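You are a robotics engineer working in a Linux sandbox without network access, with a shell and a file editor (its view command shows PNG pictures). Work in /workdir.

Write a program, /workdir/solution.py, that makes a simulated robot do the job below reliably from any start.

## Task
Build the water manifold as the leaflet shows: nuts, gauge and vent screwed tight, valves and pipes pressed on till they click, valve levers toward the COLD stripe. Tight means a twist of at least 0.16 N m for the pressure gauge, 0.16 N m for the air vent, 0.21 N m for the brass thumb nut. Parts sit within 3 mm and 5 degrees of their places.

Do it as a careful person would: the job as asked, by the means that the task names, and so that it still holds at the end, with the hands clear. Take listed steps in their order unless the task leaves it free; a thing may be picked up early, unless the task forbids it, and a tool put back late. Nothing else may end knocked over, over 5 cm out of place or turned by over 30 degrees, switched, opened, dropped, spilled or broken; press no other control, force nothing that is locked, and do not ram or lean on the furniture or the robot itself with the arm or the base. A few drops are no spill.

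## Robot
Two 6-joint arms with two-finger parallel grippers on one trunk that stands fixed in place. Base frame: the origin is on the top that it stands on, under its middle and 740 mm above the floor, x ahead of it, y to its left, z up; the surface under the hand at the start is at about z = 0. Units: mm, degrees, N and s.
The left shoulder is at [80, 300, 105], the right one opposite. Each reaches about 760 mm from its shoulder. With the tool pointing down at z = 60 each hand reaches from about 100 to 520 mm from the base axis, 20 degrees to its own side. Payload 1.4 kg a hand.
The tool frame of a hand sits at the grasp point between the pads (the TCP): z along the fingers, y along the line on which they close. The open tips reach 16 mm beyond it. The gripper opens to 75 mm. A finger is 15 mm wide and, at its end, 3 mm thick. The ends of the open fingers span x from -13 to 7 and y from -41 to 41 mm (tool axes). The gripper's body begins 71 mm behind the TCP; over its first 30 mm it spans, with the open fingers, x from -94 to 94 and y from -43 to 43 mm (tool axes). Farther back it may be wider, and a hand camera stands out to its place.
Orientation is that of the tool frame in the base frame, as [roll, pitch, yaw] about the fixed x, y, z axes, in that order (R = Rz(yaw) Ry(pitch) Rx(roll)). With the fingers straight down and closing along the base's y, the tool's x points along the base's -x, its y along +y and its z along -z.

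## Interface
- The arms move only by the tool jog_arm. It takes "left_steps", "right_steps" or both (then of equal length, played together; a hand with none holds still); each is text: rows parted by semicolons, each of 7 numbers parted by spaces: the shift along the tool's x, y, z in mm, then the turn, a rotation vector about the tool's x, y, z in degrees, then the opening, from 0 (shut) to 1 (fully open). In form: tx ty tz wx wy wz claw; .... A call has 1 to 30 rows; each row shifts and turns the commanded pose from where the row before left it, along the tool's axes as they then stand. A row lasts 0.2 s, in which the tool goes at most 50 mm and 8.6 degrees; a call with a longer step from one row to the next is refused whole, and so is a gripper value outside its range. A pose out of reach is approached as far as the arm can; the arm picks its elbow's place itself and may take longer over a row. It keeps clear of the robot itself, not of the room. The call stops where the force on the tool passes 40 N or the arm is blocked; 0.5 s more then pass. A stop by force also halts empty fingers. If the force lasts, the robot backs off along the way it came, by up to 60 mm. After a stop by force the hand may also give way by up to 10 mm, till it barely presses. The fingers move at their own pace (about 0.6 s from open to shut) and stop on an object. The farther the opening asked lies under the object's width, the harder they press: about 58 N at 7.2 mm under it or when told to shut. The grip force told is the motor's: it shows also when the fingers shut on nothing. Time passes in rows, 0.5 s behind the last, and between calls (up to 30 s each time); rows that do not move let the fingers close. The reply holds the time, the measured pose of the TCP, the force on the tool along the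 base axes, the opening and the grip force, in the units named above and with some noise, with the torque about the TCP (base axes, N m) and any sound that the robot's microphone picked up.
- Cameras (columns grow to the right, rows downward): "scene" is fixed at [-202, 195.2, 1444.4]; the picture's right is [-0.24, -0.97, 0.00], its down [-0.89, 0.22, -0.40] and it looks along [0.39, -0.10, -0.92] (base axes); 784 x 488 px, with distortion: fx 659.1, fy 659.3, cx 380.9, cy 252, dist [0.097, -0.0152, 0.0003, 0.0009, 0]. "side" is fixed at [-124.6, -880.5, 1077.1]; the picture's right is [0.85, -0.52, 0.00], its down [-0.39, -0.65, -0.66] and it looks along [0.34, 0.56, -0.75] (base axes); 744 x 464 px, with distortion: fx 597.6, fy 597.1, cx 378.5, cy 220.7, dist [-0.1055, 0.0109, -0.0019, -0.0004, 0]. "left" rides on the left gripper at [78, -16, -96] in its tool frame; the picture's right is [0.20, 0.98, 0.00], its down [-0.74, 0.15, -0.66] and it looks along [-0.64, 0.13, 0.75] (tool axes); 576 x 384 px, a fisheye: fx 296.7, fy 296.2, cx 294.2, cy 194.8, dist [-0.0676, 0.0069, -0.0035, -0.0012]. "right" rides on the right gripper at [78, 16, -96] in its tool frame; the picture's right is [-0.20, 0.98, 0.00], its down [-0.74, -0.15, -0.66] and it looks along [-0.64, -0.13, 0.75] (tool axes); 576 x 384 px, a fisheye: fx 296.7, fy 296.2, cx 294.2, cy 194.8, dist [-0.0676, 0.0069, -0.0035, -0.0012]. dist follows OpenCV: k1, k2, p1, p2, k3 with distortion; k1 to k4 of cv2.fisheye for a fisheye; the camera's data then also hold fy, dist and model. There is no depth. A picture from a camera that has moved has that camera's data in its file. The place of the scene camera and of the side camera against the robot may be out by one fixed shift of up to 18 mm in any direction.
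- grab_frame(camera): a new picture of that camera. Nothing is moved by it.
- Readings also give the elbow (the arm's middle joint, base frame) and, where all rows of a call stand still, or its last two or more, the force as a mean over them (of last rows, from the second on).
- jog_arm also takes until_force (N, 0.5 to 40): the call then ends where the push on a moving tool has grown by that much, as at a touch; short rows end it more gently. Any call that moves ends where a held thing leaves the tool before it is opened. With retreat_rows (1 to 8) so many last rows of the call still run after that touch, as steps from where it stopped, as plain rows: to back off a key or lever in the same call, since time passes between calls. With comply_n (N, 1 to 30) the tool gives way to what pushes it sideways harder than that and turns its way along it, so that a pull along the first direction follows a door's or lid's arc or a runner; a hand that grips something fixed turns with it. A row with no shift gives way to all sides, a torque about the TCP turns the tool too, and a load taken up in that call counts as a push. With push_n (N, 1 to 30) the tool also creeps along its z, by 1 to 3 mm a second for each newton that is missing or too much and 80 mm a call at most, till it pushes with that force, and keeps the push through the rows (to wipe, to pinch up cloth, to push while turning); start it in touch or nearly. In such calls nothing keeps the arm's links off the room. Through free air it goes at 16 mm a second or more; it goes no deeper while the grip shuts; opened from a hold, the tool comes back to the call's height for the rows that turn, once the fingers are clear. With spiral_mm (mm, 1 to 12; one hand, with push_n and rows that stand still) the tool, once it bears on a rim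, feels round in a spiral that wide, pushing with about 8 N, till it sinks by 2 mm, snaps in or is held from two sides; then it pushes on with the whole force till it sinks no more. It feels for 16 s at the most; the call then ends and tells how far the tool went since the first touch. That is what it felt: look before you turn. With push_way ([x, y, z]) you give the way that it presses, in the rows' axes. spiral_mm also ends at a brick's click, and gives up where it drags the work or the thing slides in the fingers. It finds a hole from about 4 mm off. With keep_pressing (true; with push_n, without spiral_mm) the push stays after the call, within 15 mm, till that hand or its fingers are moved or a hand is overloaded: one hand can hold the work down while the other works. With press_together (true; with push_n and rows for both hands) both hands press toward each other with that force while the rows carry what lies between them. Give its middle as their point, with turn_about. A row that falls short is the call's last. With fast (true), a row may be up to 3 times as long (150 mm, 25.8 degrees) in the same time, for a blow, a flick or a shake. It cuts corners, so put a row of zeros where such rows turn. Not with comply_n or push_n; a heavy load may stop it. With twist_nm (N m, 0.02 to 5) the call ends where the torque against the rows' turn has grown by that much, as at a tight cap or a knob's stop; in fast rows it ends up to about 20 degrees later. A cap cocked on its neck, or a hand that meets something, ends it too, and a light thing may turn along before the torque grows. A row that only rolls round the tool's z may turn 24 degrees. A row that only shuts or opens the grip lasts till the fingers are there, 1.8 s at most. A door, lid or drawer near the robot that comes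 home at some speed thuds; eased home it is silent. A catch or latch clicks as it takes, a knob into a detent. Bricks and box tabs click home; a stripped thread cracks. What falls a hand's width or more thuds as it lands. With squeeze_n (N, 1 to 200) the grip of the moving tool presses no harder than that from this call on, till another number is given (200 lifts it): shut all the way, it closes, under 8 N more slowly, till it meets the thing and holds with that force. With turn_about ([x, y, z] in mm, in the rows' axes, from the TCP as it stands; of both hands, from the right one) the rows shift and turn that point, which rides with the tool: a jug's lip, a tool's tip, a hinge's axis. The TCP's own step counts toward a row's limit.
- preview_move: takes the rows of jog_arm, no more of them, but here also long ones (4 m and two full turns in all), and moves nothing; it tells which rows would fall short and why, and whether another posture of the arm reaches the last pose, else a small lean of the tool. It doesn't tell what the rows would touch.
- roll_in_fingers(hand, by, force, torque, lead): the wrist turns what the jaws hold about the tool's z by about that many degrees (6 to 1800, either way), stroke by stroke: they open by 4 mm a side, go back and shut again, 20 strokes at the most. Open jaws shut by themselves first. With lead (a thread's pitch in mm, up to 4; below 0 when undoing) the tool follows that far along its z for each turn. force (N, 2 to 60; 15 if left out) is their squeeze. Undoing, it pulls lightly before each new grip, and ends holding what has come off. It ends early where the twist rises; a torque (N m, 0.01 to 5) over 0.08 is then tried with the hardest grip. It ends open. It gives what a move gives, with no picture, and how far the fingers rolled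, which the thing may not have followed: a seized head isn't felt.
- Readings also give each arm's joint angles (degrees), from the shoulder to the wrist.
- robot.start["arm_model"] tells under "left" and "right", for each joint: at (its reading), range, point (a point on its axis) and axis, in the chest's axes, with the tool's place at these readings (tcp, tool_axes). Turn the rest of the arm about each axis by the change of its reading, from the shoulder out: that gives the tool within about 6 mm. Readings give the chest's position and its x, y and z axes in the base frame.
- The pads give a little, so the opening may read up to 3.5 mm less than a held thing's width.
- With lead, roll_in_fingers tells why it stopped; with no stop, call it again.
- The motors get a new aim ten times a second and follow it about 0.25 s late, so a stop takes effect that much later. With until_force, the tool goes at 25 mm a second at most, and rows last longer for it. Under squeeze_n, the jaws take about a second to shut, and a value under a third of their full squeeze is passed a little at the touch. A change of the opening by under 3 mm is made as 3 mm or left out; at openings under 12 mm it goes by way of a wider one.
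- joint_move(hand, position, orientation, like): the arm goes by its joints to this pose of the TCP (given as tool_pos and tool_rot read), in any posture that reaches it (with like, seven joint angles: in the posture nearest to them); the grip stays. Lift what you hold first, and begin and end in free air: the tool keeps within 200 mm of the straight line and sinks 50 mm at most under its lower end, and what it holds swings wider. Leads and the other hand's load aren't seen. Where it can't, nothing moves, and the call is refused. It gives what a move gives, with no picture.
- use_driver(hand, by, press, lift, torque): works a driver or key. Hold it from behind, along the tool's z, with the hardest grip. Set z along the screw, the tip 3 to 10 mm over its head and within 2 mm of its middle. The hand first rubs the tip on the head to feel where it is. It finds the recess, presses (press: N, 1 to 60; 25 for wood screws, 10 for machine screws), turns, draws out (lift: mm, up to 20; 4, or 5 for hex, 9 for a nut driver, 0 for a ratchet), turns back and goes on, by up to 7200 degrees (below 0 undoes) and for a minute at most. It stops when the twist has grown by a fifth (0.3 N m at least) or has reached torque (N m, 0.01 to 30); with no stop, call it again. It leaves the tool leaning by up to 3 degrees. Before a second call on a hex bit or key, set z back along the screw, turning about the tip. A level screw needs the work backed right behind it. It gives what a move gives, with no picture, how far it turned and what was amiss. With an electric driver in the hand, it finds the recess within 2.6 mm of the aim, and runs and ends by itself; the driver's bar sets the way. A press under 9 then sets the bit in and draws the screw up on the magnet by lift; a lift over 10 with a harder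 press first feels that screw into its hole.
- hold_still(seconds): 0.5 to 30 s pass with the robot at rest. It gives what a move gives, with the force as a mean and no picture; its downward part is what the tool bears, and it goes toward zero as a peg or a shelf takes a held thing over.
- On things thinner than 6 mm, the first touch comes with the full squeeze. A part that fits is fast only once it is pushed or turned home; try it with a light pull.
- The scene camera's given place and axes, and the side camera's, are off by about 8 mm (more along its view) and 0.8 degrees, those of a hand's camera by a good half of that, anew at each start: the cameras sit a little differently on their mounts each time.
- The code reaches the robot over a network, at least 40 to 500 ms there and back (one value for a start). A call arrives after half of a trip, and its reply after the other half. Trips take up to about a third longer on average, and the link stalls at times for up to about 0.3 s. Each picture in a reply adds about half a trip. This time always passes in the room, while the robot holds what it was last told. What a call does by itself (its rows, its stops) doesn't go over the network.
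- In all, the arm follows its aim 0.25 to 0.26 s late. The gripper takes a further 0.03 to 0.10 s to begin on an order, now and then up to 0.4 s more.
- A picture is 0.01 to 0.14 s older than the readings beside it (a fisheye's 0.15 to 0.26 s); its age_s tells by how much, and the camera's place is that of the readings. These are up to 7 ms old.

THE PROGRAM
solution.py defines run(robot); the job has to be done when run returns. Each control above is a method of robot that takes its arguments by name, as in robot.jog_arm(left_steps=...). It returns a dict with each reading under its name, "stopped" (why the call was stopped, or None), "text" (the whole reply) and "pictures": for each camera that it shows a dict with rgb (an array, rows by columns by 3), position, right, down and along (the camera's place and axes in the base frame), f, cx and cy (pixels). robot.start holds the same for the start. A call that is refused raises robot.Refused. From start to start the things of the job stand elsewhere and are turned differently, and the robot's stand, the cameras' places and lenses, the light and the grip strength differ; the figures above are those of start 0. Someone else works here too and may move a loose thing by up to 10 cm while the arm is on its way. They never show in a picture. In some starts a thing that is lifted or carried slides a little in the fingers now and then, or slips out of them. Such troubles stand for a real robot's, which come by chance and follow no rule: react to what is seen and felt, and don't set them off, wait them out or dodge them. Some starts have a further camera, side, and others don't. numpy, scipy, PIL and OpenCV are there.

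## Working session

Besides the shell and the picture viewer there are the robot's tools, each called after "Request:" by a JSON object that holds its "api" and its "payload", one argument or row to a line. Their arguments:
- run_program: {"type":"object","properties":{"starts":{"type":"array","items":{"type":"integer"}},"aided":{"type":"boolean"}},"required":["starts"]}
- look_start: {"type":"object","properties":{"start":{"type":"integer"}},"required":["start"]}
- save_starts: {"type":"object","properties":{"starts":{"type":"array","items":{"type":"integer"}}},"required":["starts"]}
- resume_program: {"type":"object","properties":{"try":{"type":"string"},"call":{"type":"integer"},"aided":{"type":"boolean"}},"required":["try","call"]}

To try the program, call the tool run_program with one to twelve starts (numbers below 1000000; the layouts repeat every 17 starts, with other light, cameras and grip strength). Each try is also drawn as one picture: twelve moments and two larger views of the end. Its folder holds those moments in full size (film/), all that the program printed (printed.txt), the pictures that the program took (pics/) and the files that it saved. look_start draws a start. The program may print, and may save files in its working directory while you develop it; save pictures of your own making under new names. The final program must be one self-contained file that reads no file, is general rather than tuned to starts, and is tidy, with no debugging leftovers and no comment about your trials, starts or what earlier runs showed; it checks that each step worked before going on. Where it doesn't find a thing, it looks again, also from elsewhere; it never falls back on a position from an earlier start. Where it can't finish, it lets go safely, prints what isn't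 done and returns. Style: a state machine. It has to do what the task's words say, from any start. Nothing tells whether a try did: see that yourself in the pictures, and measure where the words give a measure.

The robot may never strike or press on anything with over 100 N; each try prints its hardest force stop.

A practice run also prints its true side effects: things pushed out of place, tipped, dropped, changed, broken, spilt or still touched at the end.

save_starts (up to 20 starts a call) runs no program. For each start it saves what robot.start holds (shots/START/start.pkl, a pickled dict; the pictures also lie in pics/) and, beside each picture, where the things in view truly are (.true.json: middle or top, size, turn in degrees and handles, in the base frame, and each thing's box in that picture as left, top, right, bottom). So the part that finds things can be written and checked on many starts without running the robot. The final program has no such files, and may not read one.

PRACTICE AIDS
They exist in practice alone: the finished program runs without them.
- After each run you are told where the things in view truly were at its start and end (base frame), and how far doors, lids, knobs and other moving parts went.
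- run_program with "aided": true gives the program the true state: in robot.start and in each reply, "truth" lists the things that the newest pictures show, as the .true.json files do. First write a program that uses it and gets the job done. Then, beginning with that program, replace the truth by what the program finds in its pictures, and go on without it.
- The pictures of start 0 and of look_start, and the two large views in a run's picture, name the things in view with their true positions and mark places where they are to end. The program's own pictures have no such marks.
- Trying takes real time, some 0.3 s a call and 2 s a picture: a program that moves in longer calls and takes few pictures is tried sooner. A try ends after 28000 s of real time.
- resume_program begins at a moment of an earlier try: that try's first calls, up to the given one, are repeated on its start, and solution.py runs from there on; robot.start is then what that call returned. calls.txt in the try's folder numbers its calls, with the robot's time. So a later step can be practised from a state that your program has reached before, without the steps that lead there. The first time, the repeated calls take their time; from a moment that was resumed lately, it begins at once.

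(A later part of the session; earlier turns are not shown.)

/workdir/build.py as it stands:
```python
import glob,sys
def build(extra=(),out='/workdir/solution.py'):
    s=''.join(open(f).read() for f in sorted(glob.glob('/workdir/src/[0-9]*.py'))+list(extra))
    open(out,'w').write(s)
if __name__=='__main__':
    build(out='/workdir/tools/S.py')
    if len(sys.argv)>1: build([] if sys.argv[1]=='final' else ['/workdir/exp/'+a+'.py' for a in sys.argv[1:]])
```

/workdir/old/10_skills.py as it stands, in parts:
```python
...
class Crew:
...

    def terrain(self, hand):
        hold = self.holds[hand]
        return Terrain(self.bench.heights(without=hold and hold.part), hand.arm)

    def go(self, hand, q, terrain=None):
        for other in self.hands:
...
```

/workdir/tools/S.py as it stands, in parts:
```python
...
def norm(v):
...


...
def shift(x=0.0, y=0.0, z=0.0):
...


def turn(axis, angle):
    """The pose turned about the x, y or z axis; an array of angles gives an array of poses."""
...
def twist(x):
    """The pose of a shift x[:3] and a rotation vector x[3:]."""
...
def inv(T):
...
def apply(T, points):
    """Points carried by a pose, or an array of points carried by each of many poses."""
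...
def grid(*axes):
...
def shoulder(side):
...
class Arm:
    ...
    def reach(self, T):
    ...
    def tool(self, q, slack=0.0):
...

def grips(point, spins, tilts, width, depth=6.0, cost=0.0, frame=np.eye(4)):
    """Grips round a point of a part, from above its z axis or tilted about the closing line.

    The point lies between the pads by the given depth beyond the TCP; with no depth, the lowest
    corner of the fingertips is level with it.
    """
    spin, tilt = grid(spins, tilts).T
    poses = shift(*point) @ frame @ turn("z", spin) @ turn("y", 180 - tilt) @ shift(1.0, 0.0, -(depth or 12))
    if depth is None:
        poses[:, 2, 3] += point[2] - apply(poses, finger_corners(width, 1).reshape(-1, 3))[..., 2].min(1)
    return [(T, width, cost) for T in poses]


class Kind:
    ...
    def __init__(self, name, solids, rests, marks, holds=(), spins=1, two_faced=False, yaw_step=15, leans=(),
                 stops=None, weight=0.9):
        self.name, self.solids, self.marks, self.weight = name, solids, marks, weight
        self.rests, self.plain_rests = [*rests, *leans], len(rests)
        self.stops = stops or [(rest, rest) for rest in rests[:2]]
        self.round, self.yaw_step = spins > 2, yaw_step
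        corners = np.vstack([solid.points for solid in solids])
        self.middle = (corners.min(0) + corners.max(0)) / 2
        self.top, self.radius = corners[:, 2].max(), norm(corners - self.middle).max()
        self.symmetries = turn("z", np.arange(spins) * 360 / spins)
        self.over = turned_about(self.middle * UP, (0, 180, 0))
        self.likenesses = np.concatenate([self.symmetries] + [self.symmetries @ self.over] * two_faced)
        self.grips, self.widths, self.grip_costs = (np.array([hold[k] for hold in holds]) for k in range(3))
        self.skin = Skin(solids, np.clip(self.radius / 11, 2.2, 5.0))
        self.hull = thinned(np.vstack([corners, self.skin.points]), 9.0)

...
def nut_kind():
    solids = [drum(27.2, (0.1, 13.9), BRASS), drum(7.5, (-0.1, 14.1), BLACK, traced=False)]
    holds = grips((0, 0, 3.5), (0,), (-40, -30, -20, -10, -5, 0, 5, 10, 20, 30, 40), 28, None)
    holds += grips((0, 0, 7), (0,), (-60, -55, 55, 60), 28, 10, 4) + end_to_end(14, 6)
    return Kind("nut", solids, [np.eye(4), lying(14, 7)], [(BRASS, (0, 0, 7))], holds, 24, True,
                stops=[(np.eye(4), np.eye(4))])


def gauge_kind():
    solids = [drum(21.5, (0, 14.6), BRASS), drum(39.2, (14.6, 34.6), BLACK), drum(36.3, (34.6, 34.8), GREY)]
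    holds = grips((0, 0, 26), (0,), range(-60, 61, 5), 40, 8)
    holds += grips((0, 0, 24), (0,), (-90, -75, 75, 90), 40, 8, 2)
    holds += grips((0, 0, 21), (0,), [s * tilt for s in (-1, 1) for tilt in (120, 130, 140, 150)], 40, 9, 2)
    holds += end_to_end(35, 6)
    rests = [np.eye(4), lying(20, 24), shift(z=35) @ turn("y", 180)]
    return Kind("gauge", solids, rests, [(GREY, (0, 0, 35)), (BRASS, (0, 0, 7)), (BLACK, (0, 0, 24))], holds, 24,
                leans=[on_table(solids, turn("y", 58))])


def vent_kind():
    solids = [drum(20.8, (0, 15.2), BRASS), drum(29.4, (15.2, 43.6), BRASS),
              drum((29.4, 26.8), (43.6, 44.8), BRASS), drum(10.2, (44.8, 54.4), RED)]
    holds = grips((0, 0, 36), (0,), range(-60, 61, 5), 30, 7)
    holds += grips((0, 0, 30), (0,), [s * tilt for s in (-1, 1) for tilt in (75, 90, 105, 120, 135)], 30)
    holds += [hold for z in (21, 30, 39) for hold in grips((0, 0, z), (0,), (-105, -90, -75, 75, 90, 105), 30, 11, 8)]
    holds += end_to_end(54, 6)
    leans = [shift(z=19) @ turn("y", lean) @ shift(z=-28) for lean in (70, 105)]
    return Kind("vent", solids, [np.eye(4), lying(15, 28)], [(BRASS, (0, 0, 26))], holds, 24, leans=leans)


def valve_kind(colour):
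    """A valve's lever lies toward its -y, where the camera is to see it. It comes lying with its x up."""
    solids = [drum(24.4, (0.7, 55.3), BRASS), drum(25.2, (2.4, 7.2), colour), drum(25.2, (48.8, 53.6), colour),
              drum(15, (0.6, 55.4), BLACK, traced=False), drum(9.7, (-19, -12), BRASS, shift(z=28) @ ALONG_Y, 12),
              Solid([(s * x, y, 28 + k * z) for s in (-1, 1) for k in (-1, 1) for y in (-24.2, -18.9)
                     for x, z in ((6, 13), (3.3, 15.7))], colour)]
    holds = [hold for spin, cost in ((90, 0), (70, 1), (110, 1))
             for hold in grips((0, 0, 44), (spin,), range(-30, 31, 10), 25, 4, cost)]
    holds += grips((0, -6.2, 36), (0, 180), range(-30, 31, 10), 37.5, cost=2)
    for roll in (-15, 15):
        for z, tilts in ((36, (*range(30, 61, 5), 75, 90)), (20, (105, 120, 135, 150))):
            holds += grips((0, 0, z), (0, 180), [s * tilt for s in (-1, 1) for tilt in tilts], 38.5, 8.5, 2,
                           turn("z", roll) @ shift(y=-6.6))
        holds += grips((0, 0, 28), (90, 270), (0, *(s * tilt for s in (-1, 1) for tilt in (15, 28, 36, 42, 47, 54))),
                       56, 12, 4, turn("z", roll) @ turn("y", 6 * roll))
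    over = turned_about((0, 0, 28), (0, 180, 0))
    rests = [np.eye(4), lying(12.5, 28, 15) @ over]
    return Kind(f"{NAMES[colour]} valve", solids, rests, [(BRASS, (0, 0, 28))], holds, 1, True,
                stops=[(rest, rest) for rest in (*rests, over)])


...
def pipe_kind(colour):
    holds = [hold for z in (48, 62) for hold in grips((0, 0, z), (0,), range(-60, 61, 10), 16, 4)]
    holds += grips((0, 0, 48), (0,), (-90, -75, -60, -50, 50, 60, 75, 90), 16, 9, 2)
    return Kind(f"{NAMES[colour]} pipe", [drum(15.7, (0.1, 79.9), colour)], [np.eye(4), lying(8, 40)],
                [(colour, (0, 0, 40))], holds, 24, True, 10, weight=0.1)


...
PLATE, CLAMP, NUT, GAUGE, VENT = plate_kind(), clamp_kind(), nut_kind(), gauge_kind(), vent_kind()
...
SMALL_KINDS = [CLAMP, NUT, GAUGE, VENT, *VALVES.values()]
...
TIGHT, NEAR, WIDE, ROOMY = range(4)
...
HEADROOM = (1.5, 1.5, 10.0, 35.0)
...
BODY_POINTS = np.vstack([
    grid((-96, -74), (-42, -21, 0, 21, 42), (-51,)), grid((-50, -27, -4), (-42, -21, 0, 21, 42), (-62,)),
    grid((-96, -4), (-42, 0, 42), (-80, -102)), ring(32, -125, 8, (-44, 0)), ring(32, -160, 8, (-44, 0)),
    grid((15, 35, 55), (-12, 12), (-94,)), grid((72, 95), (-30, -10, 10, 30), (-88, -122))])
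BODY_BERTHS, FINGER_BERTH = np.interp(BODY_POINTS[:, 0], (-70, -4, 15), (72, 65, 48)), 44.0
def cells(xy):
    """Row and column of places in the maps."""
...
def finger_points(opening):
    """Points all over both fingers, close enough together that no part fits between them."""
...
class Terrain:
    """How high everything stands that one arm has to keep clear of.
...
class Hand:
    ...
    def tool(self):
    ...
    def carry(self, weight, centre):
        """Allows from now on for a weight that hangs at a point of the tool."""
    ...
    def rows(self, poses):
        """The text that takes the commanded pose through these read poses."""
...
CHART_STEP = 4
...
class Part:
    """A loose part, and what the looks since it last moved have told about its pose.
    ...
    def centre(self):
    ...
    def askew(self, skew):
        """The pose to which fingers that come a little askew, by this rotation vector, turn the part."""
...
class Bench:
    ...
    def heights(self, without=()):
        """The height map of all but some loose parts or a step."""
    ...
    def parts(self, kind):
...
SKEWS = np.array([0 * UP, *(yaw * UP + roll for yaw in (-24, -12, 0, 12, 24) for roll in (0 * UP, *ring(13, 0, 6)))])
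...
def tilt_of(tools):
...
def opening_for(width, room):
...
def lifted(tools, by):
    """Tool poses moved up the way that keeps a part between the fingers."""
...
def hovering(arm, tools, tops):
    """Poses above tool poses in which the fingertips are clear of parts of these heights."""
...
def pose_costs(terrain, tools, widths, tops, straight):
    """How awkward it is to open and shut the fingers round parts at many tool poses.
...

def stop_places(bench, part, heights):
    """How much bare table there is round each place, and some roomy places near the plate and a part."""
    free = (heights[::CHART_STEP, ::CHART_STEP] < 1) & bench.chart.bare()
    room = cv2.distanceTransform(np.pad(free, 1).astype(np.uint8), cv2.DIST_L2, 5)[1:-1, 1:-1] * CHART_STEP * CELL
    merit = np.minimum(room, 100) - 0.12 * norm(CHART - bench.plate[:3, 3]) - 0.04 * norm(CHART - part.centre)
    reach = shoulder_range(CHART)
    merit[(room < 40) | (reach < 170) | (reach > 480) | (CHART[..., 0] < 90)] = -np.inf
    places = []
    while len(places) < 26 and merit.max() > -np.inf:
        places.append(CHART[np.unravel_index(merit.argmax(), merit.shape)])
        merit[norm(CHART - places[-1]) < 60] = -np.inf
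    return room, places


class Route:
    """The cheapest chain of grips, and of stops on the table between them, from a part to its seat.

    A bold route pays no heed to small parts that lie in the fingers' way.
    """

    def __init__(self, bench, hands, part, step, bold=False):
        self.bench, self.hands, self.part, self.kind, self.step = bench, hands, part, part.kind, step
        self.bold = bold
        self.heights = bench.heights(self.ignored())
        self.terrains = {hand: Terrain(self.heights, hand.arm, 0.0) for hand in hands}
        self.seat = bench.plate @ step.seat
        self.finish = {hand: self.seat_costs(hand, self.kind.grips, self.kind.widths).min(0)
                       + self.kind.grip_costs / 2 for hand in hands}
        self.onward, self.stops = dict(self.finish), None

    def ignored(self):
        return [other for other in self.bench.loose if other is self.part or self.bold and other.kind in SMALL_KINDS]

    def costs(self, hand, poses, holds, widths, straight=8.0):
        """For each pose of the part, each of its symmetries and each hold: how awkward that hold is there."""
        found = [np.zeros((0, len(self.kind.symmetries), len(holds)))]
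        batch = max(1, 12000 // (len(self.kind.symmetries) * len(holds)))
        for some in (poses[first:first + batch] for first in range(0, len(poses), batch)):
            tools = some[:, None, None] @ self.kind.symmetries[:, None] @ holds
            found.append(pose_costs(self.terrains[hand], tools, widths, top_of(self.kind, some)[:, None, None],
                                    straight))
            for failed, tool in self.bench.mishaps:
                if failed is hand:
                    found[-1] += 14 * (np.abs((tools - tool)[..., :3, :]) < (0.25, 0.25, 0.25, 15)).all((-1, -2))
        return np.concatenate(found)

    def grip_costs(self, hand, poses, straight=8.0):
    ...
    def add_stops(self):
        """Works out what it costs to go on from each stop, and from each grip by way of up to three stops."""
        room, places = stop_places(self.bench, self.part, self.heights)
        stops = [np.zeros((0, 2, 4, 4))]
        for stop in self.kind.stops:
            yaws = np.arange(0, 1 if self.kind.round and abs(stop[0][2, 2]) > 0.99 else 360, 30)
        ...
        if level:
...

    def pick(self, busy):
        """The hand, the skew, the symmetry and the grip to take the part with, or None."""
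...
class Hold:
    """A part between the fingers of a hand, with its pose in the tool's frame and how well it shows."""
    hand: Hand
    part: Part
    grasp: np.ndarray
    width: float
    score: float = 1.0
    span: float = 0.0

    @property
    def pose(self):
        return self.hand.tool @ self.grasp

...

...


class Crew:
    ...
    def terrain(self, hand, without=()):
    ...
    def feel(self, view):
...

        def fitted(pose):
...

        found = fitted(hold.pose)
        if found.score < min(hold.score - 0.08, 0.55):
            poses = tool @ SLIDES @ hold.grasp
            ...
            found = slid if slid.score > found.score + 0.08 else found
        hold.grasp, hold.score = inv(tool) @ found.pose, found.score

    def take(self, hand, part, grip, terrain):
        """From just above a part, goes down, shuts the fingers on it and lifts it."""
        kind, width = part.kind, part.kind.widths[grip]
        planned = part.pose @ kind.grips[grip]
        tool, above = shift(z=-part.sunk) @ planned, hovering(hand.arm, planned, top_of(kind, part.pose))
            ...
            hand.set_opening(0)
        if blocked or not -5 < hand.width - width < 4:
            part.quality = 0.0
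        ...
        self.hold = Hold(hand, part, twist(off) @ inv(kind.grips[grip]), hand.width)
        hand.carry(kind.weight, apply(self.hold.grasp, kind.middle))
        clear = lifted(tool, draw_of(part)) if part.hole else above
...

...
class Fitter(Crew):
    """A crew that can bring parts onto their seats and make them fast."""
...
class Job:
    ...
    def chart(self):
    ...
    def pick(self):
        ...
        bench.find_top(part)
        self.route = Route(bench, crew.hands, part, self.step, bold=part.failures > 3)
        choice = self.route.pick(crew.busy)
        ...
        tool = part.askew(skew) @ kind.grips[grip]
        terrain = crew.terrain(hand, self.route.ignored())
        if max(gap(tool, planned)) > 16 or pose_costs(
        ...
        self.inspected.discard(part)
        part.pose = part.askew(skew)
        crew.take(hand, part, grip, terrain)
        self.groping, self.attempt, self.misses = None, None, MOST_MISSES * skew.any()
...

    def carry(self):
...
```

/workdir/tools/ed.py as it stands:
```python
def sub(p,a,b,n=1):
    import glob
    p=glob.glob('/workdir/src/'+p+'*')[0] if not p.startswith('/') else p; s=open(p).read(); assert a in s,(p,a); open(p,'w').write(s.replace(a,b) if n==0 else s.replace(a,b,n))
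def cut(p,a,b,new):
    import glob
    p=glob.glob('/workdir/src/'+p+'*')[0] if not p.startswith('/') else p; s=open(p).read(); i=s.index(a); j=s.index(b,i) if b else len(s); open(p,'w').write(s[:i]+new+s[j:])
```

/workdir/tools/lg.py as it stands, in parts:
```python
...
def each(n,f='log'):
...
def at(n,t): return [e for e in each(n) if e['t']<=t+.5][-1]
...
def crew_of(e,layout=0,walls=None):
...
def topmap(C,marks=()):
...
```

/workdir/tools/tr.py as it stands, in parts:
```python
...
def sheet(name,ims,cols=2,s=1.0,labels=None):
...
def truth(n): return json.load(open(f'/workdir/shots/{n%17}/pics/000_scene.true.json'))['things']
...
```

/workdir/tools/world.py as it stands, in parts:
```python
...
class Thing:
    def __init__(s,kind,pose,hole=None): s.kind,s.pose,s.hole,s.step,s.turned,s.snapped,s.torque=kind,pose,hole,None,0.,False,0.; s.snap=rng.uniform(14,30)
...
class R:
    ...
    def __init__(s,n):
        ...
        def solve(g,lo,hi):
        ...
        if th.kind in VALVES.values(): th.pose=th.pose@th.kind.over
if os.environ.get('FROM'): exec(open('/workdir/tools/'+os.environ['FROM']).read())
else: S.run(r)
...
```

```bash
cd /workdir/tools; cat > /tmp/e.py <<'EOF'
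import sys; sys.path.insert(0,'/workdir/tools')
from ed import *
cut('04',"        holds += grips((0, 0, 28), (90, 270), (0, *(s","    over = turned_about","""        for tilts, depth, cost in (((0, 15, 28, 36, 44), 12, 4), ((42, 47, 51, 54), 17, 12)):
            holds += grips((0, 0, 28), (90, 270), either_way(*tilts), 56, depth, cost,
                           turn("z", roll) @ turn("y", 6 * roll))
""")
sub('04',"def grips(point",'''def either_way(*tilts):
    return sorted({s * tilt for s in (-1, 1) for tilt in tilts})


def grips(point''')
sub('04',"[s * tilt for s in (-1, 1) for tilt in tilts], 38.5, 8.5, 2,\n                           turn(\"z\", roll) @ shift(y=-6.6))","either_way(*tilts), 38.5, 8.5, 2, turn(\"z\", roll) @ shift(y=-6.6))")
sub('04',"[s * tilt for s in (-1, 1) for tilt in (120, 130, 140, 150)]","either_way(120, 130, 140, 150)")
sub('04',"[s * tilt for s in (-1, 1) for tilt in (75, 90, 105, 120, 135)]","either_way(75, 90, 105, 120, 135)")
sub('04',"(-105, -90, -75, 75, 90, 105)","either_way(75, 90, 105)")
sub('04',"(-90, -75, 75, 90), 40","either_way(75, 90), 40")
sub('04',"(-90, -75, -60, -50, 50, 60, 75, 90)","either_way(50, 60, 75, 90)")
sub('04',"(-40, -30, -20, -10, -5, 0, 5, 10, 20, 30, 40)","either_way(0, 5, 10, 20, 30, 40)")
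sub('04',"(-60, -55, 55, 60)","either_way(55, 60)")
sub('05',"grid((72, 95), (-30, -10, 10, 30), (-88, -122))","grid((72, 94), (-30, -10, 10, 30), (-91, -122))")
EOF
python /tmp/e.py; cd ..;  python build.py lab; cd tools; python t48.py | tail -14 | head -8;  (LAYOUTS="3 3 3 3" FROM=t44.py python world.py 100 &  LAYOUTS="3 3 3 3" FROM=t44.py python world.py 101; wait)
```

```text
[0. 0. 0.] 56.0 51 0.0 [-44.  65.  40.  23.  88.  -3.] 8.0 7.0 33.0
[  0.   0. -24.] 56.0 51 0.0 [-39.  74.  23.  35. 110.  16.] 8.0 7.0 34.0
[  0.   0. -12.] 56.0 51 0.0 [-42.  66.  38.  25.  99.   7.] 8.0 7.0 30.0
[0. 0. 0.] 56.0 51 0.0 [-44.  65.  40.  23.  88.  -3.] 8.0 7.0 33.0
[ 0.  0. 12.] 56.0 51 0.0 [-47.  68.  34.  28.  77. -12.] 8.0 7.0 25.0
[-6. 11. 12.] 56.0 49 -0.2 [-43.  67.  35.  28.  87. -19.] 4.0 10.0 29.0
[-13.   0.   0.] 56.0 51 -0.17 [-41.  65.  40.  23.  97.  -8.] 4.0 5.0 33.0
[-13.   0.  12.] 56.0 50 -0.18 [-44.  66.  39.  25.  86. -18.] 4.0 7.0 33.0
3 ba0 ba17 cl18 cl19 nu1 nu17 ve44 ga24 va27 va55 va66<r [-13, 0, 24]> va27 va26 va63 pi4 pi5 pi6 pi3 pi3 pi5
3 ba0 ba17 cl18 cl23 nu1 nu17 ve44 ga20 va27 va54 va69<r [-6, 11, -12]> va26 va26 va62 pi3 pi4 pi5 pi3 pi3 pi5
3 ba0 ba17 cl18 cl19 nu2 nu17 ve45 ga27 va29 va55<r [0, 0, 12]> [red valve [560, -777] r691 NONE grip] va28 va27 va64 pi5 pi5 pi6 pi4 pi4 pi5
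3 ba0 ba17 cl18 cl21 nu2 nu17 ve45 ga27 va28 va55<r [0, 0, 12]> [red valve [560, -777] r691 NONE grip] va27 va27 va63 pi5 pi5 pi6 pi4 pi4 pi5
3 ba0 ba17 cl18 cl21 nu1 nu17 ve44 ga22 va27 va55 va66<r [-13, 0, 24]> va26 va26 va62 pi3 pi4 pi5 pi3 pi3 pi5
3 ba0 ba17 cl18 cl20 nu1 nu17 ve44 ga25 va27 va55 va67<r [-13, 0, 24]> va27 va27 va63 pi4 pi5 pi6 pi3 pi3 pi5
3 ba0 ba17 cl18 cl21 nu2 nu17 ve45 ga27 va28 va55<r [0, 0, 12]> va68<r [-13, 0, 24]> va27 va27 va63 pi4 pi5 pi6 pi4 pi4 pi5
3 ba0 ba17 cl18 cl20 nu1 nu17 ve44 ga20 va27 va54 va66<r [-13, 0, 24]> va26 va26 va62 pi3 pi4 pi5 pi3 pi3 pi4
```

```bash
cd /workdir/tools; cat > /tmp/e.py <<'EOF'
import sys; sys.path.insert(0,'/workdir/tools')
from ed import *
sub('04',"((42, 47, 51, 54), 17, 12)","((42, 46, 49, 52), 17, 12)")
sub('10',"""    span: float = 0.0

""","""    span: float = 0.0
    maybe: tuple = ()

""")
sub('10','"""A part between the fingers of a hand, with its pose in the tool\'s frame and how well it shows."""','''"""A part between the fingers of a hand, with its pose in the tool's frame and how well it shows.

    Until it has been seen there, it may also sit in one of the poses maybe.
    """''')
sub('10',"""        found = fitted(hold.pose)
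""","""        found = max((fitted(tool @ grasp) for grasp in (hold.grasp, *hold.maybe)), key=lambda each: each.score)
""")
sub('10',"hold.grasp, hold.score = inv(tool) @ found.pose, found.score","hold.grasp, hold.score, hold.maybe = inv(tool) @ found.pose, found.score, ()")
sub('10',"def take(self, hand, part, grip, terrain):","def take(self, hand, part, skew, grip, terrain):")
sub('10',"planned = part.pose @ kind.grips[grip]","planned = part.askew(skew) @ kind.grips[grip]")
sub('10',"if blocked or not -5 < hand.width - width < 4:","if blocked or not -5 < hand.width - width < 4 + 3 * skew.any():")
sub('10',"""        hand.carry(kind.weight, apply(self""","""        self.hold.maybe = (twist(off) @ inv(planned) @ part.pose,) if skew.any() else ()
        hand.carry(kind.weight, apply(self""")
sub('12',"""        part.pose = part.askew(skew)
        crew.take(hand, part, grip, terrain)""","""        crew.take(hand, part, skew, grip, terrain)""")
EOF
python /tmp/e.py; cd ..;  python build.py lab; cd tools;  (LAYOUTS="3 3 3 3" FROM=t44.py python world.py 100 &  LAYOUTS="3 3 3 3" FROM=t44.py python world.py 101; wait); cat all.sh
```

```text
3 ba0 ba17 cl18 cl19 nu1 nu17 ve44 ga24 va27 va55 va66<r [-13, 0, 24]> va27 va26 va63 pi4 pi5 pi6 pi3 pi3 pi5
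3 ba0 ba17 cl18 cl23 nu1 nu17 ve44 ga20 va27 va54 va65<r [0, 0, -24]> va26 va26 va62 pi3 pi4 pi5 pi3 pi3 pi5
3 ba0 ba17 cl18 cl21 nu2 nu17 ve45 ga27 va28 va55<r [0, 0, 12]> [red valve [560, -777] r691 NONE grip] va27 va27 va63 pi5 pi5 pi6 pi4 pi4 pi5
3 ba0 ba17 cl18 cl19 nu2 nu17 ve45 ga27 va29 va55<r [0, 0, 12]> va70<r [7, -11, -24]> va28 va27 va64 pi5 pi5 pi6 pi4 pi4 pi5
3 ba0 ba17 cl18 cl20 nu1 nu17 ve44 ga25 va27 va55 va67<r [-13, 0, 24]> va27 va27 va63 pi4 pi5 pi6 pi3 pi3 pi5
3 ba0 ba17 cl18 cl21 nu1 nu17 ve44 ga22 va27 va55 va66<r [-13, 0, 24]> va26 va26 va62 pi3 pi4 pi5 pi3 pi3 pi5
3 ba0 ba17 cl18 cl21 nu2 nu17 ve45 ga27 va28 va55<r [0, 0, 12]> va68<r [7, -11, -24]> va27 va27 va63 pi4 pi5 pi6 pi4 pi4 pi5
3 ba0 ba17 cl18 cl20 nu1 nu17 ve44 ga20 va27 va54 va65<r [0, 0, -24]> va26 va26 va62 pi3 pi4 pi5 pi3 pi3 pi4
#!/bin/bash
# all.sh JOBS FLAG starts...   (runs the program as built with 'lab' only)
j=$1; f=$2; shift 2; cd /workdir/tools; mkdir -p ../off; cat ../src/[0-9]*.py ../exp/lab.py > ../off/prog.py
printf '%s\n' "$@" | xargs -P $j -I{} sh -c "PROG=/workdir/off/prog.py nice -n 19 timeout 3000 python world.py {} $f > ../off/{}.out 2>&1"
```

```bash
cd /workdir/tools; cat > t49.py <<'EOF'
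# all skews for one part
for case in os.environ['CASES'].split():
    n,xy=case.split(':'); n=int(n); xy=np.array(xy.split(','),float)
    w=R.__new__(R); w.grab_frame=lambda k:dict(pictures={k:w.pics0[k]}); w.__init__(n)
    crew=Fitter(w); B=crew.bench; B.plate,B.rack=w.plate,w.rack
    for h in crew.hands: h.arm=w.H[h.name].arm
    B.chart.seen[:]=1; B.chart.wood[:]=1
    B.loose=[Part(t.kind,t.pose,.7,hole=t.hole) for t in w.things]
    p=min(B.loose,key=lambda p:norm(p.centre[:2]-xy)); k=p.kind; h=min(crew.hands,key=lambda h:norm(p.centre-shoulder(h.side))); arm=h.arm
    B.loose=[o for o in B.loose if o is p or o.hole]; T=Terrain(B.heights([p]),arm,0); rows=[]
    for sk in SKEWS:
        tools=p.askew(sk)@k.grips; q=arm.solve(tools)
        for i in np.flatnonzero((tools[:,2,2]<-.4)&(arm.reach(tools)>2.5)):
            fp=apply(tools[i],finger_points(opening_for(k.widths[i],10))); bp=apply(tools[i],BODY_POINTS)
            def d(P,l): c=P[:,2]-T.maps[l][cells(P[:,:2])]-HEADROOM[l]; return c.min().round(1),P[c.argmin()].round()
            rows.append((min(d(fp,TIGHT)[0],d(bp,NEAR)[0]),sk.round(),round(tilt_of(tools[i])),q[i].round(),d(fp,TIGHT)[0],d(bp,NEAR),arm.reach(lifted(tools[i],8)).round(),arm.reach(hovering(arm,tools[i],25.)).round()))
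    print(arm.offsets.round(1))
    for r in sorted(rows,key=lambda r:-r[0])[:5]: print(*r[1:])
sys.exit()
EOF
CASES="3:560,-777 3:560,-777 3:560,-777" FROM=t49.py python world.py 101
```

```text
[-0.   0.2 -0.5  2.7 -1.5 -2.5]
[-6. 11. 24.] 46 [-46.  72.  23.  38.  78. -27.] 3.3 (np.float64(8.9), array([ 425., -705.,   18.])) 17.0 37.0
[  7. -11. -24.] 45 [-44.  72.  23.  38.  97.  26.] 2.4 (np.float64(11.9), array([ 467., -656.,   21.])) 15.0 37.0
[  0.   0. -24.] 49 [-40.  70.  29.  32. 110.  19.] 6.5 (np.float64(2.2), array([ 469., -654.,   12.])) 24.0 38.0
[  7. -11. -24.] 49 [-43.  63.  43.  23.  99.  26.] 2.0 (np.float64(2.2), array([ 469., -654.,   12.])) 40.0 38.0
[-13.   0.  24.] 49 [-47.  64.  40.  25.  77. -26.] 2.4 (np.float64(0.7), array([ 426., -703.,   10.])) 37.0 36.0
[-0.7  0.5  0.3 -1.8 -0.1  1.6]
[  7. -11. -24.] 49 [-42.  75.  19.  39.  99.  22.] 2.0 (np.float64(2.2), array([ 469., -654.,   12.])) -99.0 35.0
[  7. -11. -24.] 52 [-42.  67.  37.  26. 100.  22.] 1.7 (np.float64(-5.2), array([ 471., -654.,    4.])) 34.0 32.0
[-13.   0. -12.] 52 [-39.  74.  23.  34. 107.   0.] 2.7 (np.float64(-8.7), array([ 435., -653.,   31.])) 14.0 33.0
[-13.   0.  24.] 53 [-46.  67.  37.  25.  74. -29.] 2.0 (np.float64(-9.2), array([ 426., -705.,    0.])) 34.0 33.0
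[ -6.  11. -24.] 61 [-51.  65.  51.  16.  49. -95.] -10.4 (np.float64(3.1), array([ 424., -845.,    5.])) 23.0 23.0
[-0.4 -0.2 -0.7  1.  -0.2  4.4]
[  7. -11. -24.] 49 [-43.  67.  34.  29.  98.  20.] 2.0 (np.float64(2.2), array([ 469., -654.,   12.])) 31.0 28.0
[-13.   0.  24.] 49 [-46.  69.  31.  31.  76. -32.] 2.4 (np.float64(0.7), array([ 426., -703.,   10.])) 28.0 25.0
[  7. -11. -24.] 52 [-42.  63.  45.  21. 100.  20.] 1.7 (np.float64(-5.2), array([ 471., -654.,    4.])) 42.0 41.0
[  0.   0. -24.] 52 [-39.  69.  33.  28. 110.  12.] 6.3 (np.float64(-5.4), array([ 469., -654.,    4.])) 28.0 23.0
[-13.   0. -24.] 55 [-37.  75.  23.  32. 117.   7.] -0.1 (np.float64(-8.6), array([ 525., -633.,   -7.])) -99.0 32.0
```

```bash
cd /workdir/tools; cat > /tmp/e.py <<'EOF'
import sys; sys.path.insert(0,'/workdir/tools')
from ed import *
sub('04',"((42, 46, 49, 52), 17, 12)):","((42, 47, 51), 17, 12), ((45, 48, 50), 20, 24)):")
EOF
python /tmp/e.py; cd ..;  python build.py lab; cd tools;  (LAYOUTS="3 3 3 3" FROM=t44.py python world.py 100 &  LAYOUTS="3 3 3 3" FROM=t44.py python world.py 101; wait) | cut -c40-140; cat ../exp/b1.py
```

```text
 va27 va54 va69<r [-6, 11, -12]> va26 va26 va62 pi3 pi4 pi5 pi3 pi3 pi5
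 va27 va55 va66<r [-13, 0, 24]> va27 va26 va63 pi4 pi5 pi6 pi3 pi3 pi5
 va29 va55<r [0, 0, 12]> [red valve [560, -777] r691 NONE grip] va28 va27 va64 pi5 pi5 pi6 pi4 pi4 pi
 va28 va55<r [0, 0, 12]> [red valve [560, -777] r691 NONE grip] va27 va27 va63 pi5 pi5 pi6 pi4 pi4 pi
 va27 va55 va67<r [-13, 0, 24]> va27 va27 va63 pi4 pi5 pi6 pi3 pi3 pi5
 va27 va55 va77<r [0, 0, -24]> va26 va26 va62 pi3 pi4 pi5 pi3 pi3 pi5
 va28 va55<r [0, 0, 12]> va68<r [-13, 0, 24]> va27 va27 va63 pi4 pi5 pi6 pi4 pi4 pi5
 va27 va54 va76<r [0, 0, -24]> va26 va26 va62 pi3 pi4 pi5 pi3 pi3 pi4

print=say
MOST_ROBOT_SECONDS=800.0
def run(robot):
    n=startno()%17; job=Job(robot); S_=job.bench.steps
    skip={'A':[],'B':[2,4],'C':[2,3,4,5,6,7,10,13,16,19]}['A' if n in (5,8,9,14) else 'B' if n in (3,10,1,15) else 'C']
    for k in skip: S_[k].done=True
    strip={5:[4],8:[5],9:[5],14:[4],3:[7],10:[7],1:[6],15:[6]}.get(n,[])
    @after(Fitter,'tighten')
    def _(s,r,hand,step,centre,width,span):
        if step.fast and S_.index(step) in strip:
            say('   STRIP TEST')
            for torque in (.5,.65,.8,1.0,1.2,1.45):
                for _ in range(3):
                    gave,left=hand.wring(centre,torque)
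                    if 'heard' in hand.reply['text'] or hand.reply['stopped']: return
                if left<.4*torque: return
    job.run()
```

```bash
cd /workdir/tools; sed -i 's/\[:5\]: print/[:3]: print/' t49.py; CASES="3:560,-777 3:560,-777 3:560,-777 3:560,-777 3:560,-777" FROM=t49.py python world.py 101 | sed 's/np.float64//; s/array//'
```

```text
[-0.   0.2 -0.5  2.7 -1.5 -2.5]
[  0.   0. -24.] 48 [-40.  72.  25.  36. 110.  19.] 8.6 ((6.7), ([ 468., -652.,   16.])) 17.0 36.0
[  7. -11. -24.] 48 [-44.  63.  41.  26.  99.  26.] 4.1 ((6.6), ([ 467., -653.,   16.])) 38.0 36.0
[  7. -11. -24.] 45 [-44.  72.  23.  38.  97.  26.] 2.4 ((11.9), ([ 467., -656.,   21.])) 15.0 37.0
[-0.7  0.5  0.3 -1.8 -0.1  1.6]
[  7. -11. -24.] 50 [-42.  71.  27.  33.  99.  22.] 1.9 ((-0.3), ([ 470., -654.,    9.])) 24.0 21.0
[  7. -11. -24.] 51 [-42.  68.  35.  28. 100.  22.] 3.7 ((-0.8), ([ 469., -652.,    9.])) 32.0 30.0
[-13.   0.  24.] 52 [-46.  67.  36.  27.  75. -29.] 4.0 ((-4.9), ([ 424., -704.,    5.])) 33.0 31.0
[-0.4 -0.2 -0.7  1.  -0.2  4.4]
[  7. -11. -24.] 48 [-43.  68.  31.  32.  98.  20.] 4.1 ((6.6), ([ 467., -653.,   16.])) 28.0 25.0
[  0.   0. -24.] 50 [-39.  74.  22.  37. 110.  13.] 8.4 ((1.6), ([ 468., -652.,   11.])) -99.0 34.0
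[-13.   0.  24.] 49 [-46.  69.  31.  31.  76. -32.] 2.4 ((0.7), ([ 426., -703.,   10.])) 28.0 25.0
[ 0.2  0.6 -0.4 -1.7 -0.6 -2.1]
[  7. -11. -24.] 48 [-43.  74.  21.  39.  98.  27.] 4.1 ((6.6), ([ 467., -653.,   16.])) 13.0 36.0
[-13.   0.  24.] 49 [-46.  73.  22.  37.  77. -25.] 2.4 ((0.7), ([ 426., -703.,   10.])) 17.0 37.0
[  7. -11. -24.] 50 [-42.  69.  32.  31.  99.  27.] 1.9 ((-0.3), ([ 470., -654.,    9.])) 28.0 26.0
[-0.4  0.5 -0.3 -4.1 -0.7 -0.4]
[  7. -11. -24.] 51 [-41.  72.  26.  35. 101.  25.] 3.7 ((-0.8), ([ 469., -652.,    9.])) 22.0 19.0
[-13.   0.  24.] 52 [-45.  71.  30.  32.  76. -26.] 4.0 ((-4.9), ([ 424., -704.,    5.])) 26.0 24.0
[  7. -11. -24.] 53 [-41.  68.  36.  27. 102.  25.] 3.5 ((-5.8), ([ 470., -651.,    4.])) 33.0 32.0
```

```bash
cd /workdir/tools; cat > /tmp/e.py <<'EOF'
import sys; sys.path.insert(0,'/workdir/tools')
from ed import *
sub('09',"A bold route pays no heed to small parts that lie in the fingers' way.","A bold route pays no heed to small parts that lie in the fingers' way, and may brush other things.")
sub('09',"""        self.bold = bold
        self.heights = bench.heights(self.ignored())
        self.terrains = {hand: Terrain(self.heights, hand.arm, 0.0) for hand in hands}
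""","""        self.bold = bold
        self.terrains = {hand: self.terrain(hand) for hand in hands}
""")
cut('09',"    def ignored(self):","    def costs(self",'''    def terrain(self, hand):
        ignored = [part for part in self.bench.loose if part is self.part or self.bold and part.kind in SMALL_KINDS]
        return Terrain((self.bench.heights(ignored) - 4 * self.bold).clip(0), hand.arm, 0.0)

''')
sub('09',"stop_places(self.bench, self.part, self.heights)","stop_places(self.bench, self.part)")
sub('09',"def stop_places(bench, part, heights):","def stop_places(bench, part):")
sub('09',"free = (heights[::CHART_STEP","free = (bench.heights([part])[::CHART_STEP")
sub('12',"terrain = crew.terrain(hand, self.route.ignored())","terrain = self.route.terrain(hand)")
sub('12',"bold=part.failures > 3","bold=part.failures > 2")
EOF
python /tmp/e.py; cd ..;  python build.py lab; grep -n "heights\|ignored" src/09* tools/t19.py | head; cd tools; nohup ./all.sh 2 n 3 2 7 14 1 6 8 5 > /dev/null 2>&1 &
sleep 560; tail -qn1 /workdir/off/{3,2,7,14,1,6,8,5}.out | cut -c1-250
```

```text
src/09_planning.py:45:    """Poses above tool poses in which the fingertips are clear of parts of these heights."""
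src/09_planning.py:91:    free = (bench.heights([part])[::CHART_STEP, ::CHART_STEP] < 1) & bench.chart.bare()
src/09_planning.py:119:        ignored = [part for part in self.bench.loose if part is self.part or self.bold and part.kind in SMALL_KINDS]
src/09_planning.py:120:        return Terrain((self.bench.heights(ignored) - 4 * self.bold).clip(0), hand.arm, 0.0)
RESULT 3 robot 1805s calls 607 real 170s bad [] setbacks 0 hits 4 stops 15 torques [np.float64(0.36), np.float64(0.39), np.float64(0.42), np.float64(0.34)]
RESULT 2 robot 1716s calls 580 real 169s bad [] setbacks 0 hits 0 stops 13 torques [np.float64(0.36), np.float64(0.38), np.float64(0.29), np.float64(0.29)]
RESULT 7 robot 1627s calls 554 real 131s bad [] setbacks 0 hits 3 stops 12 torques [np.float64(0.41), np.float64(0.41), np.float64(0.42), np.float64(0.33)]
RESULT 14 robot 1698s calls 575 real 141s bad [] setbacks 0 hits 1 stops 13 torques [np.float64(0.41), np.float64(0.39), np.float64(0.3), np.float64(0.37)]
RESULT 1 robot 1794s calls 603 real 172s bad [] setbacks 5 hits 0 stops 14 torques [np.float64(0.41), np.float64(0.41), np.float64(0.39), np.float64(0.37)]
RESULT 6 robot 353s calls 93 real 51s bad ['clamp:loose', 'nut:loose', 'nut:loose', 'gauge:loose', 'vent:loose', 'red valve:loose', 'red valve:loose', 'red valve:loose', 'blue valve:loose', 'blue valve:loose', 'blue valve:loose', 'red pipe:loose', 'r
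RESULT 8 robot 83s calls 32 real 19s bad ['red bar:loose', 'blue bar:loose', 'clamp:loose', 'clamp:loose', 'nut:loose', 'nut:loose', 'gauge:loose', 'vent:loose', 'red valve:loose', 'red valve:loose', 'red valve:loose', 'blue valve:loose', 'blue valve
RESULT 5 robot 1653s calls 566 real 148s bad [] setbacks 0 hits 0 stops 11 torques [np.float64(0.41), np.float64(0.37), np.float64(0.39), np.float64(0.3)]
```

```bash
cd /workdir/off; pgrep -af world.py; grep -h "HIT" 3/say.txt 7/say.txt 14/say.txt | cut -c1-160; echo ---1; grep -B3 "##" 1/say.txt | cut -c1-200 | head -40; echo ---6; tail -32 6/say.txt | cut -c1-170 | head -24; echo ---8; head -20 8/say.txt | cut -c1-200
```

```text
[113]    WORLD HIT fingers wall 0 ['go', 'follow', 'jog_arm']
[279]    WORLD HIT load nut 5.6 ['take', 'set_opening', 'jog_arm']
[348]    WORLD HIT fingers wall 0 ['go', 'follow', 'jog_arm']
[803]    WORLD HIT load fixed1 3.4 ['take', 'set_opening', 'jog_arm']
[162]    WORLD HIT body blue bar 1.6 ['take', 'glide', 'jog_arm']
[185]    WORLD HIT body blue bar 1.8 ['withdraw', 'glide', 'jog_arm']
[309]    WORLD HIT J4 blocked 0.2 ['enter', 'peck']
[370]    WORLD HIT J4 blocked 0.1 ['face_step', 'go_above', 'go']
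---1
[200] PICK 2:clamp ([481.1, 234.3, 5.9], 0.98)
[200]    route left grip 4  tilt 0 finish 0 onward 0
[202] PICK 2:clamp ([481.1, 234.3, 5.9], 0.98)
[202]   ## Setback the clamp gets no nearer to its seat 
--
[244] PICK 2:clamp ([481.0, 234.3, 5.9], 0.99)
[244]    route left grip 6  tilt 20 finish 2 onward 2
[245] PICK 2:clamp ([481.0, 234.4, 5.9], 0.99)
[245]   ## Setback the clamp gets no nearer to its seat 
--
[277] PICK 3:clamp ([480.9, 235.4, 5.9], 0.66)
[277]    route left grip 6  tilt 20 finish 2 onward 2
[284] INSPECT 3:clamp ([480.9, 235.4, 5.9], 0.66)
[287]   ## Setback the clamp is not made out 
[287] RECOVER 3:clamp 
[287] INSPECT 3:clamp ([480.9, 235.4, 5.9], 0.66)
[298]   ## Setback the clamp is not made out 
--
[319] PICK 3:clamp ([481.2, 234.2, 5.9], 0.99)
[319]    route left grip 4  tilt 0 finish 2 onward 2
[320] PICK 3:clamp ([481.2, 234.2, 5.9], 0.99)
[320]   ## Setback the clamp gets no nearer to its seat 
---6
[297] PICK 3:clamp ([465.9, 472.4, 6.0], 0.99)
[297]   ## Setback the clamp gets no nearer to its seat 
[297] RECOVER 3:clamp 
[297] INSPECT 3:clamp ([465.9, 472.4, 6.0], 0.99)
[307] PICK 3:clamp ([465.9, 472.4, 6.0], 0.99)
[307]   ## Setback there is no way to grip the clamp 
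[307] RECOVER 3:clamp 
[307] INSPECT 3:clamp ([465.9, 472.4, 6.0], 0.99)
[311] PICK 3:clamp ([466.0, 472.6, 5.9], 0.99)
[311]   ## Setback there is no way to grip the clamp 
[311] RECOVER 3:clamp 
[311] INSPECT 3:clamp ([466.0, 472.6, 5.9], 0.99)
[322] PICK 3:clamp ([465.8, 472.5, 6.0], 0.99)
[322]   ## Setback there is no way to grip the clamp 
[322] RECOVER 3:clamp 
[322] INSPECT 3:clamp ([465.8, 472.5, 6.0], 0.99)
[327] PICK 3:clamp ([466.0, 472.3, 6.0], 0.99)
[327]   ## Setback there is no way to grip the clamp 
[327] RECOVER 3:clamp 
[327] INSPECT 3:clamp ([466.0, 472.3, 6.0], 0.99)
[335] PICK 3:clamp ([465.9, 472.4, 6.1], 0.99)
[335]   ## Setback there is no way to grip the clamp 
[335] RECOVER 3:clamp 
[335] INSPECT 3:clamp ([465.9, 472.4, 6.1], 0.99)
---8
[0] RISE  
[8] CHART  
[8] CALIBRATE  
[21]   ## Setback the left arm has no free way 
[21] RECOVER  
[21] CALIBRATE  
[25]   ## Setback the left arm has no free way 
[25] RECOVER  
[25] CALIBRATE  
[29]   ## Setback the left arm has no free way 
[29] RECOVER  
[29] CALIBRATE  
[31]   ## Setback the left arm has no free way 
[31] RECOVER  
[31] CALIBRATE  
[34]   ## Setback the left arm has no free way 
[34] RECOVER  
[34] CALIBRATE  
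[34]   ## Setback the left arm has no free way 
[34] RECOVER  
```

```bash
cd /workdir/off; sed -n '/2:clamp/,$p' 1/say.txt | head -24 | cut -c1-170; echo; sed -n '/2:clamp/,$p' 6/say.txt | head -34 | cut -c1-170; cat ../tools/t19.py
```

```text
[187] PICK 2:clamp ([481.4, 233.9, 5.9], 0.97)
[187]    route left grip 5  tilt 10 finish 1 onward 1
[192] PICK 2:clamp ([481.1, 234.4, 6.0], 0.98)
[192]    route left grip 4  tilt 0 finish 0 onward 0
[194] PICK 2:clamp ([481.1, 234.3, 5.9], 0.98)
[194]    route left grip 4  tilt 0 finish 0 onward 0
[196] PICK 2:clamp ([481.1, 234.3, 5.9], 0.98)
[196]    route left grip 4  tilt 0 finish 0 onward 0
[198] PICK 2:clamp ([481.1, 234.3, 5.9], 0.98)
[198]    route left grip 4  tilt 0 finish 0 onward 0
[200] PICK 2:clamp ([481.1, 234.3, 5.9], 0.98)
[200]    route left grip 4  tilt 0 finish 0 onward 0
[202] PICK 2:clamp ([481.1, 234.3, 5.9], 0.98)
[202]   ## Setback the clamp gets no nearer to its seat 
[202] RECOVER 2:clamp 
[202] INSPECT 2:clamp ([481.1, 234.3, 5.9], 0.98)
[212] PICK 2:clamp ([481.2, 234.2, 5.9], 0.99)
[212]    route left grip 6  tilt 20 finish 2 onward 2
[222] PICK 2:clamp ([481.0, 234.2, 5.9], 0.99)
[222]    route left grip 6  tilt 20 finish 2 onward 2
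[224] PICK 2:clamp ([480.7, 233.4, 6.0], 0.99)
[224]    route left grip 3  tilt 10 finish 1 onward 1
[233] PICK 2:clamp ([481.2, 233.9, 6.0], 0.99)
[233]    route left grip 6  tilt 20 finish 2 onward 2

[177] PICK 2:clamp ([312.9, 579.1, 18.5], 0.93)
[177]    route left grip 5  tilt 2 finish 1 onward 1
[194]    #27 took q0.99 [313.3, 578.6, 19.1] width 20.9 F [0.0, 0.0, 0.0]
[194] CARRY 2:clamp 
[194]    #28 feel 0.98 [0.2, 0.0, -0.3] [-0.1, 0.1, -0.0]
[194] ENTER 2:clamp 
[198]    #29 feel 0.98 [-0.0, 0.0, 0.1] [-0.1, -0.0, 0.0]
[198]    #29 seat [('assembly', 0.92, 779)] [0.2, 0.1, 0.1, 0.0, -0.0, -0.0]
[201]    WORLD in clamp 0.3
[203]    peck [-0.0, -0.1, 11.2] tilt 10 F [0.0, 0.0, 0.0]
[204]    laid True [-0.3, 1.6, -1.9]
[208] CHECK 2:clamp 
[208]    #30 seat [('assembly', 0.84, 1037)] [0.1, -0.0, 0.1, 0.1, -0.1, 0.0]
[208]    placed? fit 0.98 n78 share 0.80 vis 1.00 [0.0, -0.1, 0.1, -0.0, 0.0, -0.0] turned 0 fast True
[208] PICK 3:clamp ([466.5, 471.9, 13.5], 0.94)
[208]    route left grip 53  tilt 36 finish 999 onward 84
[214] PICK 3:clamp ([449.7, 476.6, 19.6], 0.88)
[214]    route left grip 53 [0.0, 0.0, 24.0] tilt 58 finish 999 onward 84
[220] PICK 3:clamp ([459.5, 474.8, 14.0], 0.88)
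[220]    route left grip 53 [6.5, -11.3, 12.0] tilt 63 finish 999 onward 84
[224] PICK 3:clamp ([443.1, 479.0, 16.1], 0.89)
[224]    route left grip 53 [13.0, 0.0, 24.0] tilt 61 finish 999 onward 84
[229] PICK 3:clamp ([459.3, 473.3, 8.8], 0.89)
[229]   ## Setback there is no way to grip the clamp 
[229] RECOVER 3:clamp 
[229] INSPECT 3:clamp ([459.3, 473.3, 8.8], 0.89)
[236] PICK 3:clamp ([466.2, 472.6, 6.1], 0.98)
[236]   ## Setback there is no way to grip the clamp 
[236] RECOVER 3:clamp 
[236] INSPECT 3:clamp ([466.2, 472.6, 6.1], 0.98)
[247] PICK 3:clamp ([465.9, 472.4, 6.0], 0.98)
[247]   ## Setback the clamp gets no nearer to its seat 
[247] RECOVER 3:clamp 
[247] INSPECT 3:clamp ([465.9, 472.4, 6.0], 0.98)
from lg import *
n,t,name=int(sys.argv[1]) if sys.argv[1].isdigit() else sys.argv[1],float(sys.argv[2]),sys.argv[3]; near=np.array(eval(sys.argv[4]),float)
e=at(n,t); C=crew_of(e,0); B=C.bench; K=KINDS[name]
p=min(B.parts(K),key=lambda p:norm(p.centre[:2]-near)); print(p.pose); R=Route(B,C.hands,p,B.steps[e['step']])
for h in C.hands: c=R.grip_costs(h,p.pose[None])[0].min(0); print(h.name,'here',{int(k):round(c[k]) for k in np.flatnonzero(c<NEVER)})
R.add_stops()
for h in C.hands: print(h.name,'onward',R.onward[h].clip(0,999).round().astype(int))
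print(tilt_of(K.grips).round().astype(int)); sheet('a',[topmap(C,[p.centre])],1,1)
```

```bash
cd /workdir/tools; python - <<'EOF'
from lg import *
for n in (6,1): print([(t['centre'],t['yaw'],t['tilt'],t['foot_top_z']) for t in truth(n) if 'clamp' in t['name']])
e=at(1,196); C=crew_of(e,0); B=C.bench; p=min(B.parts(CLAMP),key=lambda p:norm(p.centre[:2]-(481,234))); print(p.pose.round(2))
R=Route(B,C.hands,p,B.steps[2]); h,sk,sy,g=R.pick(C.busy); tool=p.pose@sy@CLAMP.grips[g]; T=R.terrain(h)
print(pose_costs(T,tool[None],22.,0.,8),pose_costs(T,lifted(tool,1.0)[None],19.,0.,5)); a=topmap(C,[p.centre])
e=at(6,240); C=crew_of(e,0); B=C.bench; p=min(B.parts(CLAMP),key=lambda p:norm(p.centre[:2]-(466,472))); print(p.pose.round(2))
R=Route(B,C.hands,p,B.steps[3]); print([R.grip_costs(h,p.pose[None]).min() for h in C.hands]); R.add_stops(); print(R.onward[C.hands[0]].clip(0,999).round()); print(R.grip_costs(C.hands[0],p.pose[None])[0].min(0).clip(0,999).round())
e=at(8,30); C8=crew_of(e,0); print(e['q'],e['hand'],e['plate'][:3,3])
sheet('a',[a,topmap(C,[p.centre]),topmap(C8)],2,1)
EOF
```

```text
[([464.0, 471.0, 6.0], 92.0, 0, [0.0, 12.0]), ([311.0, 577.0, 19.0], 175.0, 12, [0.0, 38.0])]
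[([422.0, 560.0, 17.0], 136.0, 33, [0.0, 34.0]), ([481.0, 234.0, 6.0], 163.0, 0, [0.0, 12.0])]
[[ -0.96  -0.29   0.   481.11]
 [  0.29  -0.96  -0.   234.29]
 [  0.    -0.     1.     0.01]
 [  0.     0.     0.     1.  ]]
[0.23] [1000000.]
[[  0.04  -1.     0.   459.23]
 [ -0.98  -0.04   0.22 472.  ]
 [ -0.22  -0.01  -0.98  14.52]
 [  0.     0.     0.     1.  ]]
[np.float64(1000000.0), np.float64(1000000.0)]
[999.  21.  20.  18.   5.   2.   2.   3.   3. 999.  23.  21.  20.  20.  20.   8.   9.  23. 999.  23.  22.  20.  20.   4.   4.   5.   5. 999.  28.  27.  26.  26.  26.  27.  28.  29. 999.
  29.  28.  27.  26.  26.  27.  28.  29. 999.  84.  83.  83. 999. 999.  84.  84.  84. 999. 999.  85.  85.  85. 999. 999.  86.  86.  86. 999. 999.  86.  86.  85. 999. 999.  86.  86.  86.
 999. 999.  91.  91.  91. 999. 999.  92.  92.  92. 999. 999.  92.  92.  91. 999. 999.  92.  92.  92. 999.]
[999. 999. 999. 999. 999. 999. 999. 999. 999. 999. 999. 999. 999. 999. 999. 999. 999. 999. 999. 999. 999. 999. 999. 999. 999. 999. 999. 999. 999. 999. 999. 999. 999. 999. 999. 999. 999.
 999. 999. 999. 999. 999. 999. 999. 999. 999. 999. 999. 999. 999. 999. 999. 999. 999. 999. 999. 999. 999. 999. 999. 999. 999. 999. 999. 999. 999. 999. 999. 999. 999. 999. 999. 999. 999.
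 999. 999. 999. 999. 999. 999. 999. 999. 999. 999. 999. 999. 999. 999. 999. 999. 999. 999. 999. 999. 999.]
[ -0.91 -21.32 129.54  83.67  41.27  74.19] left [159.51  38.61   0.  ]
```

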